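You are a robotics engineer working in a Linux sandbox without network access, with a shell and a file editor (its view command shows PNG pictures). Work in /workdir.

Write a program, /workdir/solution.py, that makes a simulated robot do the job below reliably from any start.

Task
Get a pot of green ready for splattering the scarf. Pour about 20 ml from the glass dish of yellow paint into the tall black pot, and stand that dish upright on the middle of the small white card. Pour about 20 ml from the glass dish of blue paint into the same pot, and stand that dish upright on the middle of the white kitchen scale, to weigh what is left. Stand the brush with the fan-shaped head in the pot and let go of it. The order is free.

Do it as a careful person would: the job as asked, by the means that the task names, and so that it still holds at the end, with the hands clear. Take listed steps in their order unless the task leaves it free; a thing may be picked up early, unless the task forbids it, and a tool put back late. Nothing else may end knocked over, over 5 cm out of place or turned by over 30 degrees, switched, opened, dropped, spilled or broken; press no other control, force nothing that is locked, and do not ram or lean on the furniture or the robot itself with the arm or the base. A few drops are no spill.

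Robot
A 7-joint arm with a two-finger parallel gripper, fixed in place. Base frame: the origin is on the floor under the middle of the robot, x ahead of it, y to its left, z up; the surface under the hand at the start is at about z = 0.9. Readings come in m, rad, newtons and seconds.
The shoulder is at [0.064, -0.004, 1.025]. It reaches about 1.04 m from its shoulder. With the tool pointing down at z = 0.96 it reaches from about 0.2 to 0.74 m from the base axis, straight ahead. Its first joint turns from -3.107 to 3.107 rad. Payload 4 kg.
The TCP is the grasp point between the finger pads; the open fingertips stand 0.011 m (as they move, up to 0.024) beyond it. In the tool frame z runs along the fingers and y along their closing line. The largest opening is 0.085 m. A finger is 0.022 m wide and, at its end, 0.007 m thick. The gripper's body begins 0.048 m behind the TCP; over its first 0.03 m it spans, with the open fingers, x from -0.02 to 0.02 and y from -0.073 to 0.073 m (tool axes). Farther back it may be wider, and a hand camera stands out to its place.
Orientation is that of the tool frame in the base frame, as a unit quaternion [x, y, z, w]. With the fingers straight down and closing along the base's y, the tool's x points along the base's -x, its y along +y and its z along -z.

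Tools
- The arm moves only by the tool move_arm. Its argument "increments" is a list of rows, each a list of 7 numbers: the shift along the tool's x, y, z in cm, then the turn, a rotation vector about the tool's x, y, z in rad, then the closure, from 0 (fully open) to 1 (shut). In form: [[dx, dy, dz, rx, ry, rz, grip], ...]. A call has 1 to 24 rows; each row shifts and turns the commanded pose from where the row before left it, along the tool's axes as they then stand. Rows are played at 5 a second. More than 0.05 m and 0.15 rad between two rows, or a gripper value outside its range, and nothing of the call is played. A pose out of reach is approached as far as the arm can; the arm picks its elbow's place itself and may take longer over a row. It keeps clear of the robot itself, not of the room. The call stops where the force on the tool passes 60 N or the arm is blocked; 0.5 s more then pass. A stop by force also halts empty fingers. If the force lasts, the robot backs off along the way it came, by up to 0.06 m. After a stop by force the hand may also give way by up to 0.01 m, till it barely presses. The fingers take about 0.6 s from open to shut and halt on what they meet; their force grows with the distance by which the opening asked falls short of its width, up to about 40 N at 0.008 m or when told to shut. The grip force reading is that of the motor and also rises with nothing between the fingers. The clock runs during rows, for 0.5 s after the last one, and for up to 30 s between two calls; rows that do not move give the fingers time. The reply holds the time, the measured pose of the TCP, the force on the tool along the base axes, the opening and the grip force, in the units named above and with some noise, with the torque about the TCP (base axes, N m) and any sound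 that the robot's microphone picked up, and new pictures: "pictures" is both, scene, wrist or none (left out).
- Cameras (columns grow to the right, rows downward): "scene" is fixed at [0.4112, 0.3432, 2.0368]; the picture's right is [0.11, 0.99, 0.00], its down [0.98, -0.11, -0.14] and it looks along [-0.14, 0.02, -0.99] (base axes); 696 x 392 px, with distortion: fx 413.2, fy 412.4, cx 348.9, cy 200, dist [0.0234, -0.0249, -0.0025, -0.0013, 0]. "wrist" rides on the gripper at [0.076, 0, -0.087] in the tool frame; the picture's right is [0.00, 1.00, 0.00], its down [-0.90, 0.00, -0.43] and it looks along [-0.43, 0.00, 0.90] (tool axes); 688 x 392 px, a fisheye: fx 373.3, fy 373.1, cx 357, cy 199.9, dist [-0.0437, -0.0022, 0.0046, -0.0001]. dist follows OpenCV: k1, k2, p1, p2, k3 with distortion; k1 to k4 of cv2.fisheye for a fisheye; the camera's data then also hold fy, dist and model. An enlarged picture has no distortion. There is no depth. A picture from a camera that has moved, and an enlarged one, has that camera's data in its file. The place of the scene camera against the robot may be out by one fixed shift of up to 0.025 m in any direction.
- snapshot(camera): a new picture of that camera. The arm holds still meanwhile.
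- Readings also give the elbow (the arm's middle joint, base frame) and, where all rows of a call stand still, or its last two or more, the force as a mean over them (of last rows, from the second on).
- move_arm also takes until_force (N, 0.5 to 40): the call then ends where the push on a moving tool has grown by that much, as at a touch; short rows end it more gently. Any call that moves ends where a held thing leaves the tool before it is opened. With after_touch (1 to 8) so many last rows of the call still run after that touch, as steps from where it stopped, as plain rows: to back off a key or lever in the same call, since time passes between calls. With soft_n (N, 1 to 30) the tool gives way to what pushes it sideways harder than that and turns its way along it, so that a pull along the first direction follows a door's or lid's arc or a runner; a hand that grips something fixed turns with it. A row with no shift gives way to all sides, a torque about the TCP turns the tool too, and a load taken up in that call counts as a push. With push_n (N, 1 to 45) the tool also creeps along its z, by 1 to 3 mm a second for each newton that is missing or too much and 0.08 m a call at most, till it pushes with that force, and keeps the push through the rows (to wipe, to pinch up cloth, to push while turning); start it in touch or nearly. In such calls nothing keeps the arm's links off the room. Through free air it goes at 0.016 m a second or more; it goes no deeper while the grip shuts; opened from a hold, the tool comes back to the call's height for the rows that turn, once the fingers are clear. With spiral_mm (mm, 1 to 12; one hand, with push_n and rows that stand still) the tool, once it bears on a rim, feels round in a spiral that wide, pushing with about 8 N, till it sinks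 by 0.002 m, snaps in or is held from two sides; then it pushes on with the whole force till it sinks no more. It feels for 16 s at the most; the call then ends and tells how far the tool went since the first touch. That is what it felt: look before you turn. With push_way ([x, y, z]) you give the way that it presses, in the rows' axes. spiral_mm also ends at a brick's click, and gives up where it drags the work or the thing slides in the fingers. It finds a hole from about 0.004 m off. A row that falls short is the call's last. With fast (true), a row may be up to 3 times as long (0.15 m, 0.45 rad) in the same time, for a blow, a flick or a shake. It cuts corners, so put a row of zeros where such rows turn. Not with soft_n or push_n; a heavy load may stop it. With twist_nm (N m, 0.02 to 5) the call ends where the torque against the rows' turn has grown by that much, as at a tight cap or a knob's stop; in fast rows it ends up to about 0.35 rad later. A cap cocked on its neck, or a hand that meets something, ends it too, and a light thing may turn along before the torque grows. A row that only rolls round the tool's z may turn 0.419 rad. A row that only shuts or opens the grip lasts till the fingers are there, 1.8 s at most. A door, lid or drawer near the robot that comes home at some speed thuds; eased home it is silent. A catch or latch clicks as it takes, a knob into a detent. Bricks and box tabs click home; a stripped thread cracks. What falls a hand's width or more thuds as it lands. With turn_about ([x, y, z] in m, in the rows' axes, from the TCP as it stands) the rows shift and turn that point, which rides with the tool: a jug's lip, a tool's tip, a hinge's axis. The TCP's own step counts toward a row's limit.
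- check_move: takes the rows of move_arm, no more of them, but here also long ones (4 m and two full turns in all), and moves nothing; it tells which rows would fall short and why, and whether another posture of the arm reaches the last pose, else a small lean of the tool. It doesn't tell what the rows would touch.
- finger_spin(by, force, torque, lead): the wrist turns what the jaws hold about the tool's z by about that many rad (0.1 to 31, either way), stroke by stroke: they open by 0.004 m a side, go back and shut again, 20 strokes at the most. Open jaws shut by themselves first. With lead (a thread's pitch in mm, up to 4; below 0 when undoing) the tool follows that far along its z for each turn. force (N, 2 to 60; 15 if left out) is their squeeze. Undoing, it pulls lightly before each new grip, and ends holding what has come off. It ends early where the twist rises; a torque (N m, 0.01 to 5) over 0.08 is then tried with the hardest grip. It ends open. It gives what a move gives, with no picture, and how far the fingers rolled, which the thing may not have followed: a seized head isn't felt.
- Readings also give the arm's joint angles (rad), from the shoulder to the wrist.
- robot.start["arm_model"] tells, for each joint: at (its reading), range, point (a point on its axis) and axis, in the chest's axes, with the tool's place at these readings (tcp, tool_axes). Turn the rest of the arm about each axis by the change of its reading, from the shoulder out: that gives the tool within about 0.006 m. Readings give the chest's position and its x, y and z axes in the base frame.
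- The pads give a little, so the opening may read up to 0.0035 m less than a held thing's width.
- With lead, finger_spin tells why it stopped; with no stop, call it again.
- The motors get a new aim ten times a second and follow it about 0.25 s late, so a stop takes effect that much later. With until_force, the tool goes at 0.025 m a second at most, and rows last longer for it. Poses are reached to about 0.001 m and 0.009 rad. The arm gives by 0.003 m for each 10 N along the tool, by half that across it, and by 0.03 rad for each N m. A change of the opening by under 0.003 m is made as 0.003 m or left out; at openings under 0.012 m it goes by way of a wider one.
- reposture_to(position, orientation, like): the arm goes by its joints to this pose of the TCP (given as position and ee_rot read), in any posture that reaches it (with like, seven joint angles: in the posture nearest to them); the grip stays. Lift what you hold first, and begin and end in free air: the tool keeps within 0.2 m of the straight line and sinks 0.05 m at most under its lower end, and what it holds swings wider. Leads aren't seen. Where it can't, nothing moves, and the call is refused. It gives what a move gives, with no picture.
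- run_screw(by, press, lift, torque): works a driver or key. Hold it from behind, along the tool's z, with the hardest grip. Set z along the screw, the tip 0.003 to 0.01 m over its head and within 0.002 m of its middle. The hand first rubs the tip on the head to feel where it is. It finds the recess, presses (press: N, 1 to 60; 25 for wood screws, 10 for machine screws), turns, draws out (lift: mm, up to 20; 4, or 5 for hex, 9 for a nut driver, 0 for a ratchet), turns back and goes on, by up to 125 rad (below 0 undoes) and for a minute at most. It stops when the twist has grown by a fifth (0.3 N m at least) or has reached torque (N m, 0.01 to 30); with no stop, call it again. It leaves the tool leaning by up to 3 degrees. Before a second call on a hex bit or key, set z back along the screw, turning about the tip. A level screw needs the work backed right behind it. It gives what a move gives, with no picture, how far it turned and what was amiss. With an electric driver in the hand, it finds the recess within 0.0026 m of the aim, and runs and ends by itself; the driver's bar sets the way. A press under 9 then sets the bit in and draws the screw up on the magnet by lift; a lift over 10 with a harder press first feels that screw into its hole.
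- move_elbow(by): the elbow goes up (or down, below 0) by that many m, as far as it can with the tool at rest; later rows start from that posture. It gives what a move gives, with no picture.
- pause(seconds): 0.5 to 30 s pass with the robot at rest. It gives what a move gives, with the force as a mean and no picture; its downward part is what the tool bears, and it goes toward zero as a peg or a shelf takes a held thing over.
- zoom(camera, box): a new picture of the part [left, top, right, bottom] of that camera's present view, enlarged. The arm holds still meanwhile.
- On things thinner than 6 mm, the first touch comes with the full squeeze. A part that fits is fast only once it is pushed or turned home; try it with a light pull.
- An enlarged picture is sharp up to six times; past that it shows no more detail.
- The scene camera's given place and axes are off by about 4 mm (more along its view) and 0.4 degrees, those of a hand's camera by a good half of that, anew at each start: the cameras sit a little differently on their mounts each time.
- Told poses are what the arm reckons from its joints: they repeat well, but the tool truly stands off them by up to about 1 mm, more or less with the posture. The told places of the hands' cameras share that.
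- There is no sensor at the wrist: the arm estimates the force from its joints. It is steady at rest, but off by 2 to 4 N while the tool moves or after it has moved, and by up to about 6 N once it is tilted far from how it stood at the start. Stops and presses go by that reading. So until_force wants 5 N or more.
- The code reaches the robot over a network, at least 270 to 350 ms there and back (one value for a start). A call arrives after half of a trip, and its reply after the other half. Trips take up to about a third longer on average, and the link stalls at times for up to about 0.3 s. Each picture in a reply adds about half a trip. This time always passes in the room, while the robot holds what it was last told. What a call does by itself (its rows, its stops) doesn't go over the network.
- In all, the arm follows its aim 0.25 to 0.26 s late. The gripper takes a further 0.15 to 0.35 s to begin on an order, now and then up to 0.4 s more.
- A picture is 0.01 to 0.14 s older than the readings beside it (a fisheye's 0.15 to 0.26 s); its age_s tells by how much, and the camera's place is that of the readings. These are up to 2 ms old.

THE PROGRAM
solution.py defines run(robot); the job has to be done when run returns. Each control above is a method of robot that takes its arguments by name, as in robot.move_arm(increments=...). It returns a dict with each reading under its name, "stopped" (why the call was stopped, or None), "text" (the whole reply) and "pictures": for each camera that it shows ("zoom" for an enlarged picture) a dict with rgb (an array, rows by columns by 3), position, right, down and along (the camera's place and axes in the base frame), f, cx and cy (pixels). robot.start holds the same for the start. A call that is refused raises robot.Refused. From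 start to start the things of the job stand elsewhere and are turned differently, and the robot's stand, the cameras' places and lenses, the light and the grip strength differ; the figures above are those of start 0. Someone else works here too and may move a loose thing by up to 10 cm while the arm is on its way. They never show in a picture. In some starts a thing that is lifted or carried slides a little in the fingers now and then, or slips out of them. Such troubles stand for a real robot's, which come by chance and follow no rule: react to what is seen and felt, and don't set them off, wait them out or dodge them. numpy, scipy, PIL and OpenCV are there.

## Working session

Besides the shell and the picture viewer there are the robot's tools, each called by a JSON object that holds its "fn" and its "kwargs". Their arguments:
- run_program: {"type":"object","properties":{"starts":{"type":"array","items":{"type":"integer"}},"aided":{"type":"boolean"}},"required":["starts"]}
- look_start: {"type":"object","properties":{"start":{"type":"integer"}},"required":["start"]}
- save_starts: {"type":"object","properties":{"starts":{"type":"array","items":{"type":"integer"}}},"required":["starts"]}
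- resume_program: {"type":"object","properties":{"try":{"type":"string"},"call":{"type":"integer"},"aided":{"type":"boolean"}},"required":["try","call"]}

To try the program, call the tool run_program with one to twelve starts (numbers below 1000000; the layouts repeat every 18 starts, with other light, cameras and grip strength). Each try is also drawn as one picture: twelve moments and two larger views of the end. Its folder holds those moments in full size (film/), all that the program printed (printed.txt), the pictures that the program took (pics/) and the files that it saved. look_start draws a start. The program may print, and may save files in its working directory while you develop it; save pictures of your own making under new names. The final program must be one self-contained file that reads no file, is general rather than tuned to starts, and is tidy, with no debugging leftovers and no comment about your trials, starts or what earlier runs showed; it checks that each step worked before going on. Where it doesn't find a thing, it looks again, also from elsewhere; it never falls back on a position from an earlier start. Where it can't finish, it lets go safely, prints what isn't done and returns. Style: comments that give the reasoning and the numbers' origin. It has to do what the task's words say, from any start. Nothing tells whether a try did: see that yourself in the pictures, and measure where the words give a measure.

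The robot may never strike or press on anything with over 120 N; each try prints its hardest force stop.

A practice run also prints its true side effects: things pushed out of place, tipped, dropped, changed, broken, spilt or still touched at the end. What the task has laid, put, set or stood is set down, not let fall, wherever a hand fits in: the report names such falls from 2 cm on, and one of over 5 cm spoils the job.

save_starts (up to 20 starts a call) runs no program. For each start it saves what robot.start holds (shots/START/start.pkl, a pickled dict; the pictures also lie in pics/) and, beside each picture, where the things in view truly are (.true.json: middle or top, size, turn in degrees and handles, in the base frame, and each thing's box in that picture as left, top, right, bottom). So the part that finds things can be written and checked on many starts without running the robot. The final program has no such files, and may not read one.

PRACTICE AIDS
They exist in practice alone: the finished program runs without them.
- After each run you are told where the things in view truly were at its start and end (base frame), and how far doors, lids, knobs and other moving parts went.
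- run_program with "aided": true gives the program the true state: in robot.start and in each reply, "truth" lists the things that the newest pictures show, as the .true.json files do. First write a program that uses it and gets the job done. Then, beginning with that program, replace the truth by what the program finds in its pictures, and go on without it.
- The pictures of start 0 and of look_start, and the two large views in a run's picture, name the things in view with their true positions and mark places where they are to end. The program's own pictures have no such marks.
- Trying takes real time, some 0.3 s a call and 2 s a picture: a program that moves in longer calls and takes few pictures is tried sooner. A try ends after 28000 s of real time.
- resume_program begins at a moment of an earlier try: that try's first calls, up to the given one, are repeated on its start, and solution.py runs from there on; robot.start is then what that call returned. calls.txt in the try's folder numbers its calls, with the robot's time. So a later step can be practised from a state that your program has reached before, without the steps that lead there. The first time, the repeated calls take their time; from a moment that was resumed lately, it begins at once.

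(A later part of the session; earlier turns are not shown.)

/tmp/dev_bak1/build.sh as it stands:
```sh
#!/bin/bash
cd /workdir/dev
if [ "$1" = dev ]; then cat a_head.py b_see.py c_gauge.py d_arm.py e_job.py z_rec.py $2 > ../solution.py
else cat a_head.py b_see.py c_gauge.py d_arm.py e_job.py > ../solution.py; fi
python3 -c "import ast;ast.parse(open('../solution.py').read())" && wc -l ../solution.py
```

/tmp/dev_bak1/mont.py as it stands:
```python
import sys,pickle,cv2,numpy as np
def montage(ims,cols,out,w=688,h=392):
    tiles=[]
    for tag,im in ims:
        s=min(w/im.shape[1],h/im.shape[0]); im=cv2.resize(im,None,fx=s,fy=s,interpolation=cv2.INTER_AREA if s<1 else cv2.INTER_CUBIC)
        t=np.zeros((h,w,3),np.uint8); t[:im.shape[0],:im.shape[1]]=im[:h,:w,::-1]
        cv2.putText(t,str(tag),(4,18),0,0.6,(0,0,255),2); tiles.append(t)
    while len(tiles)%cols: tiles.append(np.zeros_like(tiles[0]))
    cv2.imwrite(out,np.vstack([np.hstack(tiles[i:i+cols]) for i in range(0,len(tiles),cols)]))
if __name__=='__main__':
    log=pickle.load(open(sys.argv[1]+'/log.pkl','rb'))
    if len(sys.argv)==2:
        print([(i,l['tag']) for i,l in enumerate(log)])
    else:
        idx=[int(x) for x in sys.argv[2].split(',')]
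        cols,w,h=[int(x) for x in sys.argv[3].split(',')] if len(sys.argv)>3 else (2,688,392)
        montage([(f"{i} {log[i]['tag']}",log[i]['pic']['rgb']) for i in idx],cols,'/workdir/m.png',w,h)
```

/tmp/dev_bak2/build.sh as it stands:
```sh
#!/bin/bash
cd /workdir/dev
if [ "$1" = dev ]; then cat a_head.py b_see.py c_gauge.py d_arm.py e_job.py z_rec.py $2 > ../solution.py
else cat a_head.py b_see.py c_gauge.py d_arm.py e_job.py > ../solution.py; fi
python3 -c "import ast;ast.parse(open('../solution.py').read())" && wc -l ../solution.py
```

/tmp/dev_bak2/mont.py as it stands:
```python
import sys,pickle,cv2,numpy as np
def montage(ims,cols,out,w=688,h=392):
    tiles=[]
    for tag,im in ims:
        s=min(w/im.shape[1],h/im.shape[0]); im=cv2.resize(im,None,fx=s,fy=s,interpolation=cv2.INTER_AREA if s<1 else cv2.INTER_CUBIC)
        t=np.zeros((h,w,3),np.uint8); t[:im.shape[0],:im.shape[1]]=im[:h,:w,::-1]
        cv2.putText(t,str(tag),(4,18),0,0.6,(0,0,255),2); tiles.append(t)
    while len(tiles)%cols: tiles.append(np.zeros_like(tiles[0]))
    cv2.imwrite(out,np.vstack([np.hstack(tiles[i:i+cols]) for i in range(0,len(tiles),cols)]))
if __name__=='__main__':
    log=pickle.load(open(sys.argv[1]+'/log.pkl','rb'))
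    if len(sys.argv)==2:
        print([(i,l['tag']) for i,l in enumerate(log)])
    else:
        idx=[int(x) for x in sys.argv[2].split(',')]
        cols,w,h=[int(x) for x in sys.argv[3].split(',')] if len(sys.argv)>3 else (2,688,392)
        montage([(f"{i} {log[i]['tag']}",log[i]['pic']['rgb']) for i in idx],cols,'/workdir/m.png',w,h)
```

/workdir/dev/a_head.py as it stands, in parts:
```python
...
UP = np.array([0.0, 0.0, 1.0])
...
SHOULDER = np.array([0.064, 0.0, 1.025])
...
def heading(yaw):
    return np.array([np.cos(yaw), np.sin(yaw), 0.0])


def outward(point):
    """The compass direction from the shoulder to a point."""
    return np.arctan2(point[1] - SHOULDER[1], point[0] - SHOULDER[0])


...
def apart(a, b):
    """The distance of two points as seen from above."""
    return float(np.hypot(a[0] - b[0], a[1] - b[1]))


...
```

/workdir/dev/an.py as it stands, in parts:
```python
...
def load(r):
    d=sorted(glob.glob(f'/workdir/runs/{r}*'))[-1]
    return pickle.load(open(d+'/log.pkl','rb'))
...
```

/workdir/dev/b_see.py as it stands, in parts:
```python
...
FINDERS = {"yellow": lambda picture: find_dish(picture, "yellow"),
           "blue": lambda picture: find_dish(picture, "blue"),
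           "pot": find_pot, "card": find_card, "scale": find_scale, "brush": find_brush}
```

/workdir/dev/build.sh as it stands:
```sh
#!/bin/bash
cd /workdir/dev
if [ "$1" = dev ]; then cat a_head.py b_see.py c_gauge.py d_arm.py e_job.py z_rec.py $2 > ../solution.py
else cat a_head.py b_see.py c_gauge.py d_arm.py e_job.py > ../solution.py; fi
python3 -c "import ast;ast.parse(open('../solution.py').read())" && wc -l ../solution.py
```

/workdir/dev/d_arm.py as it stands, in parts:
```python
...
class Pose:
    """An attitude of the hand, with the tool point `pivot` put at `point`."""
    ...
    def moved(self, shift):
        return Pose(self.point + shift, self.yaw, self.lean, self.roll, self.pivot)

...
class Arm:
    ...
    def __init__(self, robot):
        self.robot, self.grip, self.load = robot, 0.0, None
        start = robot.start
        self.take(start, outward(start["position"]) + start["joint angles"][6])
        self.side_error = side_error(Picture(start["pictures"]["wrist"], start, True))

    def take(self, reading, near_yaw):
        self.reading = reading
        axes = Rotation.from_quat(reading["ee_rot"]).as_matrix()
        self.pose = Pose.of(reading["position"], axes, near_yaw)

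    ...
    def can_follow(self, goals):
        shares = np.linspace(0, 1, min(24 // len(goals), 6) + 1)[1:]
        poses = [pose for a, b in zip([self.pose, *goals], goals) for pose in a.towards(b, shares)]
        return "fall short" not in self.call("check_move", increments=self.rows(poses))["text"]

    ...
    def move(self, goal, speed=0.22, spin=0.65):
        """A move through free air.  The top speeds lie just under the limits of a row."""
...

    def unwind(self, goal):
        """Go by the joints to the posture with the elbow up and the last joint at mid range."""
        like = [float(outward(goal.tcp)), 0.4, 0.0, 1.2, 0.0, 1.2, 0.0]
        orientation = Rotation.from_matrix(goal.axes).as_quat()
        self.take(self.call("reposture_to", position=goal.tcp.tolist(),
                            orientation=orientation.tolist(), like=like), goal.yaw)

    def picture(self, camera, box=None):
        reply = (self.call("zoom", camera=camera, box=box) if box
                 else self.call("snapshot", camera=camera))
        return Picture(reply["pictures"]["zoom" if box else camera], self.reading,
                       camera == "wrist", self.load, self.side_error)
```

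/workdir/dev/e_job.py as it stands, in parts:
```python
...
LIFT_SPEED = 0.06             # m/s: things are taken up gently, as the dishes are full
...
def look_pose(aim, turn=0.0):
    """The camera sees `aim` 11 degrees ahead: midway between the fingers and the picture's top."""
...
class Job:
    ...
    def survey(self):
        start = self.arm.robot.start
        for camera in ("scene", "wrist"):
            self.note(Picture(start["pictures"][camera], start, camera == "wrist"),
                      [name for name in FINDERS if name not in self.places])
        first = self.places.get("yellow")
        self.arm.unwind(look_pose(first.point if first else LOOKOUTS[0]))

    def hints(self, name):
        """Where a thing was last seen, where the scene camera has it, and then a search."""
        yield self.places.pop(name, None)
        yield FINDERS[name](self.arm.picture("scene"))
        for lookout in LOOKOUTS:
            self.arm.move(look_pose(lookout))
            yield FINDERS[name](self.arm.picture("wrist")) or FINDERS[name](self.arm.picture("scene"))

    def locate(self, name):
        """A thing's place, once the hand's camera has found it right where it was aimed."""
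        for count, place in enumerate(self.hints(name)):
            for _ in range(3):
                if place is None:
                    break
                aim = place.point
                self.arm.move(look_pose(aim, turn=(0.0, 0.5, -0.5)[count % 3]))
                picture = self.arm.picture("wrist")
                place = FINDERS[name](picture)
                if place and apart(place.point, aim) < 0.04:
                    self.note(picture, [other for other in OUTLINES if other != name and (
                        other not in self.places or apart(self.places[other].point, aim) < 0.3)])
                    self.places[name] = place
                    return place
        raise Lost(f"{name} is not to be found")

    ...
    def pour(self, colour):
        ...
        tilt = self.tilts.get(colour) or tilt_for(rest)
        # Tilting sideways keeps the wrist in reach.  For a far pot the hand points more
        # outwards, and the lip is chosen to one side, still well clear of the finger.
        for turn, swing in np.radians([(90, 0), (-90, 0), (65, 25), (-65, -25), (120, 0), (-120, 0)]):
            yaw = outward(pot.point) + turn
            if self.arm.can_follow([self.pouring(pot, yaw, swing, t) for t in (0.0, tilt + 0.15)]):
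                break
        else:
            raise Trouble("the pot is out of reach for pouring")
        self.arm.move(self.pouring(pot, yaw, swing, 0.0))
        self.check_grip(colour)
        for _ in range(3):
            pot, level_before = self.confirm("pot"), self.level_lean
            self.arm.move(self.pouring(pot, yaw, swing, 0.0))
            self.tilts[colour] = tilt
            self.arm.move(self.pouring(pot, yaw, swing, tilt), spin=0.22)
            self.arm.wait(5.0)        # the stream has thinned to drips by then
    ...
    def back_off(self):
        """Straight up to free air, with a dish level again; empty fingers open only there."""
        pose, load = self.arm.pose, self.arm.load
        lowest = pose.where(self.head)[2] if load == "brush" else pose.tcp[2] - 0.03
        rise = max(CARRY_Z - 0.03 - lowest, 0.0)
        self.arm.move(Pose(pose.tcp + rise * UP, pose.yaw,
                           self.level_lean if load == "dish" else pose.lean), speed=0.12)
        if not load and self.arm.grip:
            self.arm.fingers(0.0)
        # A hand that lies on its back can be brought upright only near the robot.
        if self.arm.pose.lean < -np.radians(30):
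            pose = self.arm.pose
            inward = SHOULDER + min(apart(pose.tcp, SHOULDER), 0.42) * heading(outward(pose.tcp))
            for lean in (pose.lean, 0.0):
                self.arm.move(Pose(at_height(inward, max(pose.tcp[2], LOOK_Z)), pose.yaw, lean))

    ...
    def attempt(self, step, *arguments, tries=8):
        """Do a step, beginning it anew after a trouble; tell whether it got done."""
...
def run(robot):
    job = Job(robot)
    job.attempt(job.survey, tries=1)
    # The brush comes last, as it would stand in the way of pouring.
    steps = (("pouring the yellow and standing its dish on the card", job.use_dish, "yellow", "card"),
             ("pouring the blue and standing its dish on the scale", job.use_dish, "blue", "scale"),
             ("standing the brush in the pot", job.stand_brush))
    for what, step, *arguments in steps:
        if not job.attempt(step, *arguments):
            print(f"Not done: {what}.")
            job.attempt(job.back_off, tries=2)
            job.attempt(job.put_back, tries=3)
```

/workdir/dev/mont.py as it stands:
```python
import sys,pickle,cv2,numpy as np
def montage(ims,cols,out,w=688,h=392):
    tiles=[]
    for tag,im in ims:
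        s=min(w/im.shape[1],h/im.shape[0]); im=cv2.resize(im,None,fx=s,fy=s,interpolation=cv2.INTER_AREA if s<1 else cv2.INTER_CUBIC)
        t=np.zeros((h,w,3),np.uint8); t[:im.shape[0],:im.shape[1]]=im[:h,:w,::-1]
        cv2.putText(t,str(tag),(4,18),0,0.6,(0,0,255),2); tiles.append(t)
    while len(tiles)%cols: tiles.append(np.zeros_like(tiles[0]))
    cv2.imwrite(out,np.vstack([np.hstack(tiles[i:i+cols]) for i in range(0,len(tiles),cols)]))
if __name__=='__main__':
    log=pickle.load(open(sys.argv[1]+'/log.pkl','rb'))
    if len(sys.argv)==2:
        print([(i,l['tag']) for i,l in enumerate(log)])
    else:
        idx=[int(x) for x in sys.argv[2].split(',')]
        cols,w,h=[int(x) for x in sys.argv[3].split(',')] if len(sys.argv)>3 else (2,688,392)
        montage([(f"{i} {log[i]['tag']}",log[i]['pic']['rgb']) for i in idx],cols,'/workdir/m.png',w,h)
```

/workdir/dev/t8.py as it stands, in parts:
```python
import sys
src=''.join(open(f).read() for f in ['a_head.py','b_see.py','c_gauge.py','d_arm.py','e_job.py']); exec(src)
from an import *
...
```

```bash
cd /workdir/dev; cat > z_x4.py <<'E'

def run(robot):
    r = robot.start
    R = Rotation.from_quat(r['ee_rot']).as_matrix(); p = np.array(r['position'])
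    o = outward(p)
    for name, d in (('up', UP), ('out', heading(o)), ('in', -heading(o)), ('left', heading(o + 1.57)), ('right', heading(o - 1.57)), ('out+up', heading(o) + UP), ('out/2+up', heading(o) / 2 + UP), ('out/4+up', heading(o) / 4 + UP), ('down', -UP)):
        rows = [[*map(float, d @ R * 1.0), 0, 0, 0, 1.0]] * 14
        print(name, robot.check_move(increments=rows)['text'])
    like = [float(o), 0.4, 0.0, 1.2, 0.0, 1.2, 0.0]
    try:
        rep = robot.reposture_to(position=(p + 0.2 * UP).tolist(), orientation=r['ee_rot'], like=like)
        print(rep['text'])
    except robot.Refused as e:
        print('refused', e)
E
./build.sh dev z_x4.py
```

```text
1155 ../solution.py
```

{"fn": "resume_program", "kwargs": {"try": "012_start10", "call": 101, "aided": true}}

```text
start 10: the program ran to its end; ended at 218 s after 10 calls; force stops 0; side effects: fan brush is still touched; picture: runs/015_start10/film.png
truly, at the start (base frame, m): yellow paint dish middle [0.472, 0.249, 0.918], turned -154.0 degrees; brush pot middle [0.36, 0.338, 0.962], turned 142.0 degrees; blank gift card middle [0.501, 0.103, 0.9], turned -151.0 degrees; blue paint dish middle [0.206, 0.429, 0.918], turned -121.0 degrees; kitchen scale pan top [0.09, 0.543, 0.918], turned -45.0 degrees; fan brush middle [0.313, 0.227, 0.904], turned -36.0 degrees
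truly, at the end (base frame, m): yellow paint dish middle [0.5, 0.103, 0.919], turned -152.0 degrees; brush pot middle [0.36, 0.338, 0.962], turned 142.0 degrees; blank gift card middle [0.501, 0.103, 0.9], turned -151.0 degrees; blue paint dish middle [0.091, 0.542, 0.936], turned -109.0 degrees; kitchen scale pan top [0.09, 0.543, 0.918], turned -45.0 degrees; fan brush middle [0.313, 0.229, 0.91], turned -36.0 degrees; kitchen scale tare button middle [0.056, 0.431, 0.919], slid to -0.0 (shut 0.0, open 0.002); kitchen scale middle [0.078, 0.53, 0.909], turned -45.0 degrees
truly, parts that move: kitchen scale tare button slides from 0 (shut) to 2 (open) mm: -0 at the start, -0 to -0 on the way, -0 at the end
up would fall short: row 1, 2, 3, 4, 5, 6, 7, 8, 9, 10, 11, 12, 13, 14 (row 1: the arm would meet the robot's body; short by 0.01 m and 0.0 rad; another posture of the arm reaches the last pose)
out every row is in reach
in would fall short: row 1, 2, 3, 4, 5, 6, 7, 8, 9, 10, 11, 12, 13, 14 (row 1: the arm would meet the robot's body; short by 0.01 m and 0.0 rad; another posture of the arm reaches the last pose)
left would fall short: row 2, 3, 4, 5, 6, 7, 8, 9, 10, 11, 12, 13, 14 (row 2: the arm would meet the robot's body; short by 0.009 m and 0.0 rad; another posture of the arm reaches the last pose)
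right every row is in reach
out+up every row is in reach
out/2+up would fall short: row 1, 2, 3, 4, 5, 6, 7, 8, 9, 10, 11, 12, 13, 14 (row 1: the arm would meet the robot's body; short by 0.011 m and 0.0 rad; another posture of the arm reaches the last pose)
out/4+up would fall short: row 1, 2, 3, 4, 5, 6, 7, 8, 9, 10, 11, 12, 13, 14 (row 1: the arm would meet the robot's body; short by 0.01 m and 0.0 rad; another posture of the arm reaches the last pose)
down every row is in reach
refused it found no way there; nothing moved
```

```bash
cd /workdir/dev; cat > j.py <<'E'
from an import *
log=load(sys.argv[1]); lo,hi=(int(sys.argv[2]),int(sys.argv[3])) if len(sys.argv)>2 else (0,999)
for i,e in enumerate(log):
    r=e['rep']
    if lo<=i<=hi and r.get('joint angles') is not None:
        R=Rotation.from_quat(r['ee_rot']).as_matrix()
        t=r['text']; k=t.find('out of reach'); 
        print(i,e['name'][:6],'%.0f'%r['clock'],np.round(r['joint angles'],2),np.round(r['position'],2),'y%4.0f l%3.0f'%(np.degrees(np.arctan2(R[0,1],-R[1,1])),np.degrees(np.arctan2(R[2,0],-R[2,2]))),'>'.join(x.split(':')[0] for x in e['at'].split('>')[1:]), t[k+40:k+130].split('\n')[0] if k>0 else '')
E
python3 j.py 009_start12 | awk 'NR%1==0' | tail -48
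```

```text
136 move_a 248 [ 0.96  0.08  0.41  1.45 -0.05  1.26  0.06] [0.44 0.26 1.17] y  35 l 20 middle_of>locate>move 
139 move_a 255 [ 0.61 -0.37  0.55  1.75  0.33  1.39 -0.4 ] [ 0.35 -0.1   1.17] y -20 l 20 pick_brush>locate>move 
142 move_a 261 [ 1.6  -0.67  1.33  1.46  0.43  1.66  1.02] [ 0.41 -0.13  1.14] y  69 l 16 pick_brush>move 
143 move_a 266 [ 2.12 -0.79  1.66  1.15  0.68  1.97  2.52] [ 0.46 -0.16  1.1 ] y 157 l 12 pick_brush>move 
145 move_a 269 [ 2.13 -0.79  1.66  1.15  0.69  1.98  2.52] [ 0.46 -0.16  1.1 ] y 157 l 12 move 
146 move_a 274 [ 1.56 -0.37  1.77  1.46  0.08  1.56  1.43] [ 0.41 -0.14  1.13] y  68 l 16 pick_brush>locate>move 
147 move_a 279 [ 1.05  0.65  2.49  1.74 -0.7   1.72  0.95] [ 0.36 -0.11  1.17] y -22 l 20 pick_brush>locate>move 
150 move_a 286 [ 0.32  0.28  1.24  1.45 -0.52  1.73  2.08] [ 0.41 -0.13  1.13] y  68 l 16 pick_brush>move 
151 move_a 290 [-0.47  0.46 -0.17  1.12  0.06  1.78  3.06] [ 0.46 -0.16  1.1 ] y 158 l 12 pick_brush>move 
153 move_a 294 [-0.44  0.64 -0.16  0.85  0.08  1.87  3.07] [ 0.52 -0.18  1.09] y 157 l 12 pick_brush>move 
154 move_a 296 [-0.55  0.71 -0.33  1.23  0.19  1.45  2.98] [ 0.52 -0.18  0.94] y 157 l 12 pick_brush>move 
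156 move_a 301 [-0.55  0.72 -0.33  1.26  0.19  1.4   2.97] [ 0.52 -0.18  0.92] y 157 l 12 pick_brush>_f>feel 
157 move_a 303 [-0.55  0.72 -0.34  1.26  0.2   1.4   2.97] [ 0.52 -0.18  0.92] y 157 l 12 pick_brush>_f>feel 
159 move_a 305 [-0.55  0.72 -0.34  1.26  0.19  1.4   2.97] [ 0.52 -0.18  0.93] y 157 l 12 pick_brush>move 
160 move_a 307 [-0.55  0.72 -0.33  1.25  0.2   1.41  2.96] [ 0.52 -0.18  0.93] y 157 l 12 pick_brush>fingers 
161 move_a 310 [-0.52  0.65 -0.36  0.85  0.18  1.87  3.01] [ 0.52 -0.18  1.09] y 158 l 12 move 
162 move_a 312 [-0.52  0.65 -0.36  0.85  0.18  1.87  3.01] [ 0.52 -0.18  1.09] y 158 l 12 fingers 
163 move_a 317 [-0.66  0.24 -0.11  1.35 -0.25  1.59  1.75] [ 0.44 -0.15  1.13] y  68 l 16 pick_brush>locate>move 
164 move_a 322 [-0.69 -0.24 -0.22  1.72 -0.09  1.32  0.1 ] [ 0.36 -0.11  1.17] y -21 l 20 pick_brush>locate>move 
167 move_a 327 [-0.73 -0.02  0.1   1.55 -0.26  1.38  0.86] [ 0.37 -0.23  1.17] y   0 l 20 pick_brush>locate>move 
171 move_a 335 [-0.4   0.25 -0.03  1.32  0.28  1.53 -1.42] [ 0.43 -0.24  1.13] y-102 l 16 pick_brush>move 
172 move_a 340 [-0.38  0.63  0.3   0.84 -0.14  1.91 -2.97] [ 0.49 -0.24  1.1 ] y 155 l 12 pick_brush>move 
174 move_a 344 [-0.37  0.6   0.3   0.89 -0.17  1.67 -2.98] [ 0.54 -0.26  1.09] y 155 l -0 pick_brush>move 
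175 move_a 346 [-0.35  0.66  0.28  1.28 -0.18  1.23 -2.95] [ 0.54 -0.26  0.94] y 155 l  0 pick_brush>move 
177 move_a 351 [-0.35  0.67  0.28  1.31 -0.18  1.18 -2.94] [ 0.54 -0.26  0.92] y 155 l  0 pick_brush>_f>feel 
178 move_a 353 [-0.35  0.67  0.28  1.31 -0.19  1.18 -2.94] [ 0.54 -0.26  0.92] y 154 l -0 pick_brush>_f>feel 
180 move_a 355 [-0.35  0.67  0.28  1.31 -0.19  1.18 -2.94] [ 0.54 -0.26  0.93] y 154 l -0 pick_brush>move 
181 move_a 357 [-0.35  0.67  0.28  1.31 -0.19  1.18 -2.94] [ 0.54 -0.26  0.93] y 154 l -0 pick_brush>fingers 
182 move_a 363 [-0.35  0.6   0.33  0.91 -0.18  1.66 -2.97] [ 0.54 -0.26  1.09] y 155 l -0 pick_brush>move 
183 move_a 368 [-0.18  0.39 -0.04  1.1   0.18  1.65 -1.64] [ 0.52 -0.12  1.13] y-103 l  9 locate>move 
184 move_a 373 [-0.24 -0.04 -0.21  1.56 -0.01  1.28  0.01] [ 0.46 -0.01  1.17] y  -1 l 19 locate>move 
187 move_a 378 [ 0.17  0.33 -0.35  1.24  0.29  1.59 -1.56] [0.49 0.13 1.13] y -61 l 10 move 
188 move_a 382 [ 0.16  0.62 -0.12  0.88  0.06  1.64 -2.37] [0.6  0.12 1.08] y-121 l -0 move 
189 move_a 386 [-0.93  0.33 -0.31  1.75 -1.26  1.5  -1.09] [ 0.53 -0.    1.22] y-122 l-78 move 
190 move_a 387 [-0.87  0.39 -0.32  1.7  -1.27  1.45 -1.09] [0.56 0.01 1.21] y-121 l-79 move 
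191 move_a 390 [-0.88  0.52 -0.29  1.83 -1.25  1.39 -0.84] [ 0.55 -0.01  1.11] y-121 l-78 move 
193 move_a 394 [-0.89  0.58 -0.28  1.86 -1.24  1.37 -0.75] [ 0.55 -0.01  1.08] y-121 l-78 _f>feel 
194 move_a 397 [-0.91  0.62 -0.3   1.88 -1.24  1.35 -0.7 ] [ 0.54 -0.02  1.06] y-121 l-78 _f>feel 
195 move_a 399 [-0.91  0.62 -0.3   1.88 -1.24  1.35 -0.69] [ 0.54 -0.02  1.06] y-121 l-79 _f>feel 
198 move_a 402 [-0.91  0.62 -0.3   1.88 -1.24  1.35 -0.7 ] [ 0.54 -0.02  1.06] y-121 l-79 fingers 
199 pause 404 [-0.91  0.62 -0.3   1.88 -1.24  1.35 -0.7 ] [ 0.54 -0.02  1.06] y-121 l-79 _w>wait 
200 move_a 407 [-1.04  0.61 -0.24  1.81 -1.12  1.52 -0.74] [ 0.5  -0.08  1.08] y-121 l-78 move 
201 move_a 408 [-1.05  0.46 -0.25  1.7  -1.16  1.63 -0.97] [ 0.5  -0.08  1.17] y-121 l-78 move 
202 move_a 410 [-1.05  0.46 -0.25  1.7  -1.16  1.63 -0.97] [ 0.5  -0.08  1.17] y-121 l-79 back_off>move 
203 move_a 411 [-1.09  0.42 -0.23  1.77 -1.14  1.66 -0.93] [ 0.48 -0.08  1.17] y-121 l-78 back_off>move 
204 move_a 416 [-0.34  0.28 -0.23  1.14  0.07  1.72 -1.98] [ 0.48 -0.08  1.17] y-121 l -0 back_off>move 
205 move_a 419 [-0.34  0.19 -0.45  1.28  0.24  1.61 -1.15] [ 0.47 -0.04  1.17] y -61 l 10 locate>move 
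206 move_a 423 [-0.48 -0.04 -0.42  1.56 -0.03  1.28  0.04] [ 0.46 -0.01  1.17] y  -1 l 20 locate>move 
```

```bash
cd /workdir/dev; python3 - <<'E'
s=open('d_arm.py').read()
old=s[s.index('    def unwind(self, goal):'):s.index('    def picture(self')]
new='''    def unwind(self, goal):
        """Go by the joints to the posture with the elbow up and the last joint at mid range."""
        like = [float(outward(goal.tcp)), 0.4, 0.0, 1.2, 0.0, 1.2, 0.0]
        orientation = Rotation.from_matrix(goal.axes).as_quat()
        try:
            reading = self.robot.reposture_to(position=goal.tcp.tolist(),
                                              orientation=orientation.tolist(), like=like)
        except self.robot.Refused:
            return                    # the present posture has to do
        self.take(reading, goal.yaw)

    def go_and_look(self, goal):
        """With the upper arm upright, joints 1 and 3 wind against each other from move to move,
        till the shoulder is in the hand's way.  That is undone here, high up and with no load.
        """
        self.move(goal)
        if not self.load and abs(self.reading["joint angles"][2]) > 0.5:
            self.unwind(goal)
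        return self.picture("wrist")

'''
s=s.replace(old,new)
open('d_arm.py','w').write(s)
s=open('e_job.py').read()
s=s.replace('''            self.arm.move(look_pose(lookout))
            yield FINDERS[name](self.arm.picture("wrist")) or FINDERS[name](self.arm.picture("scene"))
''','''            yield (FINDERS[name](self.arm.go_and_look(look_pose(lookout)))
                   or FINDERS[name](self.arm.picture("scene")))
''')
s=s.replace('''                self.arm.move(look_pose(aim, turn=(0.0, 0.5, -0.5)[count % 3]))
                picture = self.arm.picture("wrist")
''','''                picture = self.arm.go_and_look(look_pose(aim, turn=(0.0, 0.5, -0.5)[count % 3]))
''')
s=s.replace('''        self.arm.move(Pose(pose.tcp + rise * UP, pose.yaw,
                           self.level_lean if load == "dish" else pose.lean), speed=0.12)
''','''        free = Pose(pose.tcp + rise * UP, pose.yaw, self.level_lean if load == "dish" else pose.lean)
        if not self.arm.can_follow([free]):       # the shoulder is in the way: slant off from it
            away = 0.04 * heading(outward(pose.tcp))
            self.arm.move(pose.moved(away + 0.04 * UP), speed=LIFT_SPEED)
            free = free.moved(away)
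        self.arm.move(free, speed=0.12)
''')
s=s.replace("    job.attempt(job.survey, tries=1)\n","    job.survey()\n")
open('e_job.py','w').write(s)
E
grep -n "go_and_look\|survey" e_job.py
```

```text
77:    def survey(self):
90:            yield (FINDERS[name](self.arm.go_and_look(look_pose(lookout)))
100:                picture = self.arm.go_and_look(look_pose(aim, turn=(0.0, 0.5, -0.5)[count % 3]))
438:    job.survey()
```

```bash
cd /workdir/dev; python3 - <<'E'
s=open('e_job.py').read()
s=s.replace('''        if not self.arm.can_follow([free]):       # the shoulder is in the way: slant off from it
            away = 0.04 * heading(outward(pose.tcp))
''','''        if not self.arm.can_follow([free]):       # then slant towards the middle of the reach
            away = 0.04 * np.sign(0.45 - apart(pose.tcp, SHOULDER)) * heading(outward(pose.tcp))
''')
open('e_job.py','w').write(s)
E
./build.sh dev
```

```text
1157 ../solution.py
```

{"fn": "run_program", "kwargs": {"starts": [28,1012,25,54018,19,723]}}

```text
start 28: the program ran to its end; ended at 261 s after 122 calls; force stops 0; side effects: none; picture: runs/016_start28/film.png
truly, at the start (base frame, m): yellow paint dish middle [0.472, 0.249, 0.918], turned -154.0 degrees; brush pot middle [0.36, 0.338, 0.962], turned 142.0 degrees; blank gift card middle [0.501, 0.103, 0.9], turned -151.0 degrees; blue paint dish middle [0.206, 0.429, 0.918], turned -121.0 degrees; kitchen scale pan top [0.09, 0.543, 0.918], turned -45.0 degrees; fan brush middle [0.313, 0.227, 0.904], turned -36.0 degrees; kitchen scale tare button middle [0.056, 0.431, 0.919], slid to -0.0 (shut 0.0, open 0.002); kitchen scale middle [0.078, 0.53, 0.909], turned -45.0 degrees
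truly, at the end (base frame, m): yellow paint dish middle [0.502, 0.104, 0.919], turned -152.0 degrees; brush pot middle [0.36, 0.338, 0.962], turned 142.0 degrees; blank gift card middle [0.501, 0.103, 0.9], turned -151.0 degrees; blue paint dish middle [0.091, 0.543, 0.936], turned -116.0 degrees; kitchen scale pan top [0.09, 0.543, 0.918], turned -45.0 degrees; fan brush middle [0.354, 0.354, 0.994], turned -70.0 degrees; kitchen scale tare button middle [0.056, 0.431, 0.919], slid to -0.0 (shut 0.0, open 0.002); kitchen scale middle [0.078, 0.53, 0.909], turned -45.0 degrees
truly, parts that move: kitchen scale tare button slides from 0 (shut) to 2 (open) mm: -0 at the start, -0 to -0 on the way, -0 at the end
  gauge t=22 pick_dish yellow rim [ 1.1 -0.  -5.5] lean 20.1 depth 13.6
  gauge t=30 check_grip yellow rim [ 1.6 -0.  -6.2] lean 20.4 depth 13.4
  gauge t=39 check_grip yellow rim [ 0.1  0.  -6.5] lean 20.5 depth 13.8
  gauge t=63 pour yellow rim [ 0.2  0.  -6.6] lean 20.6 depth 19.9
  gauge t=71 stand_dish yellow rim [ 1.4 -0.  -5.5] lean 20.7 depth 19.8
  gauge t=89 stand_dish yellow rim [ 1.3 -0.  -6.3] lean 20.8 depth 19.9
Poured 18 ml of yellow; the dish stands 2 mm from the middle of the card.
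  gauge t=110 pick_dish blue rim [ 1.7 -0.  -4.1] lean 20.0 depth 12.2
  gauge t=117 check_grip blue rim [ 1.4  0.  -4.8] lean 20.0 depth 12.0
  gauge t=126 check_grip blue rim [ 0.8  0.  -5.4] lean 20.0 depth 12.2
  gauge t=149 pour blue rim [ 1.   0.  -5.1] lean 20.4 depth 18.7
  gauge t=153 stand_dish blue rim [ 1.6  0.  -4.7] lean 20.4 depth 18.4
  gauge t=170 stand_dish blue rim [ 1.8  0.  -5.4] lean 20.5 depth 18.7
Poured 19 ml of blue; the dish stands 1 mm from the middle of the scale.
The brush stands in the pot.

start 1012: the program ran to its end; ended at 286 s after 136 calls; force stops 0; side effects: none; picture: runs/016_start1012/film.png
truly, at the start (base frame, m): yellow paint dish middle [0.576, -0.085, 0.918], turned 83.0 degrees; brush pot middle [0.57, 0.035, 0.962], turned -22.0 degrees; blank gift card middle [0.503, -0.264, 0.9], turned 139.0 degrees; blue paint dish middle [0.583, 0.182, 0.918], turned 175.0 degrees; kitchen scale pan top [0.498, 0.37, 0.918], turned -90.0 degrees; fan brush middle [0.405, 0.047, 0.904], turned 100.0 degrees; kitchen scale tare button middle [0.394, 0.315, 0.919], slid to -0.0 (shut 0.0, open 0.002)
truly, at the end (base frame, m): yellow paint dish middle [0.507, -0.264, 0.919], turned 14.0 degrees; brush pot middle [0.57, 0.035, 0.962], turned -22.0 degrees; blank gift card middle [0.503, -0.264, 0.9], turned 139.0 degrees; blue paint dish middle [0.497, 0.37, 0.936], turned -154.0 degrees; kitchen scale pan top [0.498, 0.37, 0.918], turned -90.0 degrees; fan brush middle [0.578, 0.051, 0.995], turned -117.0 degrees; kitchen scale tare button middle [0.394, 0.315, 0.919], slid to -0.0 (shut 0.0, open 0.002); kitchen scale middle [0.48, 0.37, 0.909], turned -90.0 degrees
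truly, parts that move: kitchen scale tare button slides from 0 (shut) to 2 (open) mm: -0 at the start, -0 to -0 on the way, -0 at the end
  gauge t=25 pick_dish yellow rim [ 3.5  0.  -6.3] lean 19.7 depth 13.5
  gauge t=32 check_grip yellow rim [ 2.9 -0.  -4.4] lean 20.2 depth 13.6
  gauge t=41 check_grip yellow rim [ 1.8  0.  -4.4] lean 20.5 depth 13.8
  gauge t=65 pour yellow rim [ 2.2  0.  -4.5] lean 20.7 depth 20.4
  gauge t=73 stand_dish yellow rim [ 2.1 -0.  -4.3] lean 20.8 depth 20.2
  gauge t=91 stand_dish yellow rim [ 3.8 -0.  -8.2] lean 20.9 depth 20.4
Poured 20 ml of yellow; the dish stands 4 mm from the middle of the card.
  gauge t=112 pick_dish blue rim [ 2.9  0.  -5.5] lean 20.1 depth 12.2
Trouble: the dish has slipped out of the fingers.
  gauge t=135 pick_dish blue rim [ 3.8  0.  -6.4] lean 20.2 depth 11.1
  gauge t=142 check_grip blue rim [ 3.7 -0.  -5.2] lean 20.2 depth 10.9
  gauge t=151 check_grip blue rim [  4.8   0.  -12.3] lean 20.1 depth 11.3
  gauge t=173 pour blue rim [  4.9   0.  -12.4] lean 20.2 depth 18.7
  gauge t=178 stand_dish blue rim [  5.7  -0.  -12.3] lean 20.2 depth 18.6
  gauge t=196 stand_dish blue rim [  5.3  -0.  -15. ] lean 20.3 depth 18.7
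Poured 19 ml of blue; the dish stands 0 mm from the middle of the scale.
The brush stands in the pot.

start 25: the program ran to its end; ended at 282 s after 124 calls; force stops 0; side effects: none; picture: runs/016_start25/film.png
truly, at the start (base frame, m): yellow paint dish middle [0.536, 0.249, 0.918], turned 124.0 degrees; brush pot middle [0.375, 0.339, 0.962], turned -165.0 degrees; blank gift card middle [0.635, -0.062, 0.9], turned 68.0 degrees; blue paint dish middle [0.302, 0.452, 0.918], turned -123.0 degrees; kitchen scale pan top [0.161, 0.543, 0.918], turned -45.0 degrees; fan brush middle [0.277, 0.254, 0.904], turned -39.0 degrees; kitchen scale tare button middle [0.127, 0.431, 0.919], slid to -0.0 (shut 0.0, open 0.002); kitchen scale middle [0.148, 0.53, 0.909], turned -45.0 degrees
truly, at the end (base frame, m): yellow paint dish middle [0.634, -0.063, 0.919], turned 90.0 degrees; brush pot middle [0.375, 0.339, 0.962], turned -165.0 degrees; blank gift card middle [0.635, -0.062, 0.9], turned 68.0 degrees; blue paint dish middle [0.161, 0.542, 0.936], turned -47.0 degrees; kitchen scale pan top [0.161, 0.543, 0.918], turned -45.0 degrees; fan brush middle [0.37, 0.356, 0.994], turned -72.0 degrees; kitchen scale tare button middle [0.127, 0.431, 0.919], slid to -0.0 (shut 0.0, open 0.002); kitchen scale middle [0.148, 0.53, 0.909], turned -45.0 degrees
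truly, parts that move: kitchen scale tare button slides from 0 (shut) to 2 (open) mm: -0 at the start, -0 to -0 on the way, -0 at the end
  gauge t=22 pick_dish yellow rim [-0.5  0.  -1.3] lean 19.8 depth 13.3
  gauge t=30 check_grip yellow rim [ 0.8  0.  -4.1] lean 20.6 depth 13.0
  gauge t=40 check_grip yellow rim [ 1.5  0.  -4.8] lean 20.6 depth 13.9
  gauge t=65 pour yellow rim [ 1.1  0.  -4.2] lean 20.7 depth 19.6
  gauge t=74 stand_dish yellow rim [ 1.2  0.  -4.3] lean 20.8 depth 19.3
  gauge t=92 stand_dish yellow rim [ 1.4  0.  -4.7] lean 21.1 depth 19.5
Poured 18 ml of yellow; the dish stands 1 mm from the middle of the card.
  gauge t=118 pick_dish blue rim [-1.5  0.  -1.1] lean 19.9 depth 12.0
  gauge t=126 check_grip blue rim [-0.1  0.  -4.7] lean 20.7 depth 11.6
  gauge t=137 check_grip blue rim [-0.3 -0.  -5.2] lean 20.5 depth 12.6
  gauge t=160 pour blue rim [-0.5  0.  -4.7] lean 20.5 depth 18.8
  gauge t=164 stand_dish blue rim [-1.1  0.  -4.5] lean 20.6 depth 18.5
  gauge t=183 stand_dish blue rim [-0.8  0.  -5.4] lean 20.3 depth 18.6
Poured 19 ml of blue; the dish stands 0 mm from the middle of the scale.
The brush stands in the pot.

start 54018: the program ran to its end; ended at 284 s after 126 calls; force stops 0; side effects: none; picture: runs/016_start54018/film.png
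truly, at the start (base frame, m): yellow paint dish middle [0.492, 0.355, 0.918], turned -130.0 degrees; brush pot middle [0.321, 0.43, 0.962], turned 74.0 degrees; blank gift card middle [0.552, 0.095, 0.9], turned -148.0 degrees; blue paint dish middle [0.266, 0.525, 0.918], turned 41.0 degrees; kitchen scale pan top [0.09, 0.614, 0.918], turned -45.0 degrees; fan brush middle [0.325, 0.243, 0.904], turned -59.0 degrees
truly, at the end (base frame, m): yellow paint dish middle [0.552, 0.094, 0.919], turned -155.0 degrees; brush pot middle [0.321, 0.43, 0.962], turned 74.0 degrees; blank gift card middle [0.552, 0.095, 0.9], turned -148.0 degrees; blue paint dish middle [0.089, 0.608, 0.936], turned 133.0 degrees; kitchen scale pan top [0.09, 0.614, 0.918], turned -45.0 degrees; fan brush middle [0.31, 0.445, 0.995], turned -58.0 degrees; kitchen scale tare button middle [0.056, 0.501, 0.919], slid to -0.0 (shut 0.0, open 0.002); kitchen scale middle [0.078, 0.601, 0.909], turned -45.0 degrees
truly, parts that move: kitchen scale tare button slides from 0 (shut) to 2 (open) mm: -0 at the start, -0 to -0 on the way, -0 at the end
  gauge t=24 pick_dish yellow rim [ 0.5  0.  -3.8] lean 19.9 depth 13.4
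  gauge t=32 check_grip yellow rim [ 1.6  0.  -4.3] lean 20.7 depth 13.2
  gauge t=41 check_grip yellow rim [ 1.8  0.  -4.5] lean 20.8 depth 13.7
  gauge t=66 pour yellow rim [ 1.   0.  -4.6] lean 20.6 depth 19.2
  gauge t=74 stand_dish yellow rim [ 1.5  0.  -4.1] lean 20.6 depth 19.2
  gauge t=92 stand_dish yellow rim [ 1.2  0.  -5. ] lean 20.2 depth 18.9
Poured 16 ml of yellow; the dish stands 1 mm from the middle of the card.
  gauge t=116 pick_dish blue rim [ 1.  -0.  -4.4] lean 20.0 depth 12.0
  gauge t=123 check_grip blue rim [ 1.4  0.  -4.7] lean 20.5 depth 11.7
  gauge t=134 check_grip blue rim [ 0.3  0.  -5.4] lean 20.4 depth 12.4
  gauge t=157 pour blue rim [ 0.2  0.  -4.8] lean 19.7 depth 17.4
  gauge t=163 stand_dish blue rim [-0.3  0.  -4.9] lean 19.5 depth 17.2
  gauge t=181 stand_dish blue rim [-4.2  0.  -8.1] lean 19.9 depth 17.1
Poured 15 ml of blue; the dish stands 7 mm from the middle of the scale.
The brush stands in the pot.

start 19: the program ran to its end; ended at 327 s after 160 calls; force stops 0; side effects: none; picture: runs/016_start19/film.png
truly, at the start (base frame, m): yellow paint dish middle [0.555, 0.278, 0.918], turned -167.0 degrees; brush pot middle [0.463, 0.363, 0.962], turned 138.0 degrees; blank gift card middle [0.641, -0.053, 0.9], turned 149.0 degrees; blue paint dish middle [0.314, 0.429, 0.918], turned 154.0 degrees; kitchen scale pan top [0.161, 0.543, 0.918], turned -45.0 degrees; fan brush middle [0.281, 0.328, 0.904], turned 127.0 degrees
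truly, at the end (base frame, m): yellow paint dish middle [0.643, -0.051, 0.919], turned 105.0 degrees; brush pot middle [0.463, 0.363, 0.962], turned 138.0 degrees; blank gift card middle [0.641, -0.053, 0.9], turned 149.0 degrees; blue paint dish middle [0.159, 0.545, 0.936], turned -174.0 degrees; kitchen scale pan top [0.161, 0.543, 0.918], turned -45.0 degrees; fan brush middle [0.463, 0.383, 0.996], turned -77.0 degrees; kitchen scale tare button middle [0.126, 0.431, 0.919], slid to -0.0 (shut 0.0, open 0.002); kitchen scale middle [0.148, 0.53, 0.909], turned -45.0 degrees
truly, parts that move: kitchen scale tare button slides from 0 (shut) to 2 (open) mm: -0 at the start, -0 to -0 on the way, -0 at the end
  gauge t=25 pick_dish yellow rim [ 1.8 -0.  -4.9] lean 20.0 depth 13.5
  gauge t=33 check_grip yellow rim [ 2.  -0.  -4.6] lean 20.1 depth 13.5
  gauge t=42 check_grip yellow rim [ 0.4 -0.  -5.3] lean 20.0 depth 14.1
  gauge t=66 pour yellow rim [ 0.5 -0.  -5.6] lean 19.9 depth 19.4
  gauge t=74 stand_dish yellow rim [-0.4 -0.  -5.7] lean 19.8 depth 19.2
  gauge t=91 stand_dish yellow rim [ 0.1 -0.  -5.8] lean 20.0 depth 19.7
Poured 18 ml of yellow; the dish stands 4 mm from the middle of the card.
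  gauge t=114 pick_dish blue rim [ 1.8  0.  -3.4] lean 20.1 depth 12.3
  gauge t=122 check_grip blue rim [-3.9 -0.  10.4] lean 19.7 depth 12.2
Trouble: the blue dish had slid in the fingers.
  gauge t=154 pick_dish blue rim [ 0.7 -0.  -5.2] lean 20.1 depth 12.3
Trouble: the dish has slipped out of the fingers.
  gauge t=177 pick_dish blue rim [ 0.6  0.  -4.8] lean 20.1 depth 10.9
  gauge t=184 check_grip blue rim [ 1.2 -0.  -6.4] lean 19.6 depth 11.0
  gauge t=192 check_grip blue rim [ 0.4 -0.  -6.6] lean 19.5 depth 11.4
  gauge t=215 pour blue rim [ 1. -0. -6.] lean 19.8 depth 19.6
  gauge t=219 stand_dish blue rim [ 1.5 -0.  -6.3] lean 20.2 depth 19.8
  gauge t=236 stand_dish blue rim [ 1.7 -0.  -6.6] lean 20.0 depth 20.1
Poured 22 ml of blue; the dish stands 2 mm from the middle of the scale.
The brush stands in the pot.

start 723: the program ran to its end; ended at 261 s after 123 calls; force stops 0; side effects: none; picture: runs/016_start723/film.png
truly, at the start (base frame, m): yellow paint dish middle [0.468, 0.296, 0.918], turned 55.0 degrees; brush pot middle [0.382, 0.413, 0.962], turned -163.0 degrees; blank gift card middle [0.588, 0.062, 0.9], turned -173.0 degrees; blue paint dish middle [0.237, 0.533, 0.918], turned 152.0 degrees; kitchen scale pan top [0.09, 0.614, 0.918], turned -45.0 degrees; fan brush middle [0.371, 0.23, 0.904], turned 138.0 degrees
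truly, at the end (base frame, m): yellow paint dish middle [0.59, 0.065, 0.919], turned 25.0 degrees; brush pot middle [0.382, 0.413, 0.962], turned -163.0 degrees; blank gift card middle [0.588, 0.062, 0.9], turned -173.0 degrees; blue paint dish middle [0.088, 0.614, 0.936], turned 158.0 degrees; kitchen scale pan top [0.09, 0.614, 0.918], turned -45.0 degrees; fan brush middle [0.372, 0.43, 0.995], turned -65.0 degrees; kitchen scale tare button middle [0.056, 0.501, 0.919], slid to -0.0 (shut 0.0, open 0.002); kitchen scale middle [0.078, 0.601, 0.909], turned -45.0 degrees
truly, parts that move: kitchen scale tare button slides from 0 (shut) to 2 (open) mm: -0 at the start, -0 to -0 on the way, -0 at the end
  gauge t=22 pick_dish yellow rim [ 2.7  0.  -6.4] lean 20.1 depth 13.4
  gauge t=30 check_grip yellow rim [ 2.5 -0.  -4. ] lean 20.7 depth 13.3
  gauge t=38 check_grip yellow rim [ 4.3 -0.  -4.1] lean 20.8 depth 13.8
  gauge t=62 pour yellow rim [ 4.3 -0.  -4.1] lean 20.8 depth 19.3
  gauge t=70 stand_dish yellow rim [ 2.7 -0.  -5.4] lean 20.8 depth 18.9
  gauge t=88 stand_dish yellow rim [ 2.1 -0.  -4.9] lean 20.5 depth 19.3
Poured 17 ml of yellow; the dish stands 2 mm from the middle of the card.
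  gauge t=110 pick_dish blue rim [ 2.8  0.  -6. ] lean 19.9 depth 12.2
  gauge t=118 check_grip blue rim [ 1.9 -0.  -4.6] lean 19.8 depth 12.3
  gauge t=126 check_grip blue rim [ 3.1 -0.  -4.5] lean 19.8 depth 12.0
  gauge t=149 pour blue rim [ 3.2 -0.  -3.5] lean 20.1 depth 18.7
  gauge t=153 stand_dish blue rim [ 2.1 -0.  -4.1] lean 20.2 depth 18.6
  gauge t=170 stand_dish blue rim [ 1.9 -0.  -4.6] lean 20.0 depth 18.8
Poured 19 ml of blue; the dish stands 2 mm from the middle of the scale.
The brush stands in the pot.
```

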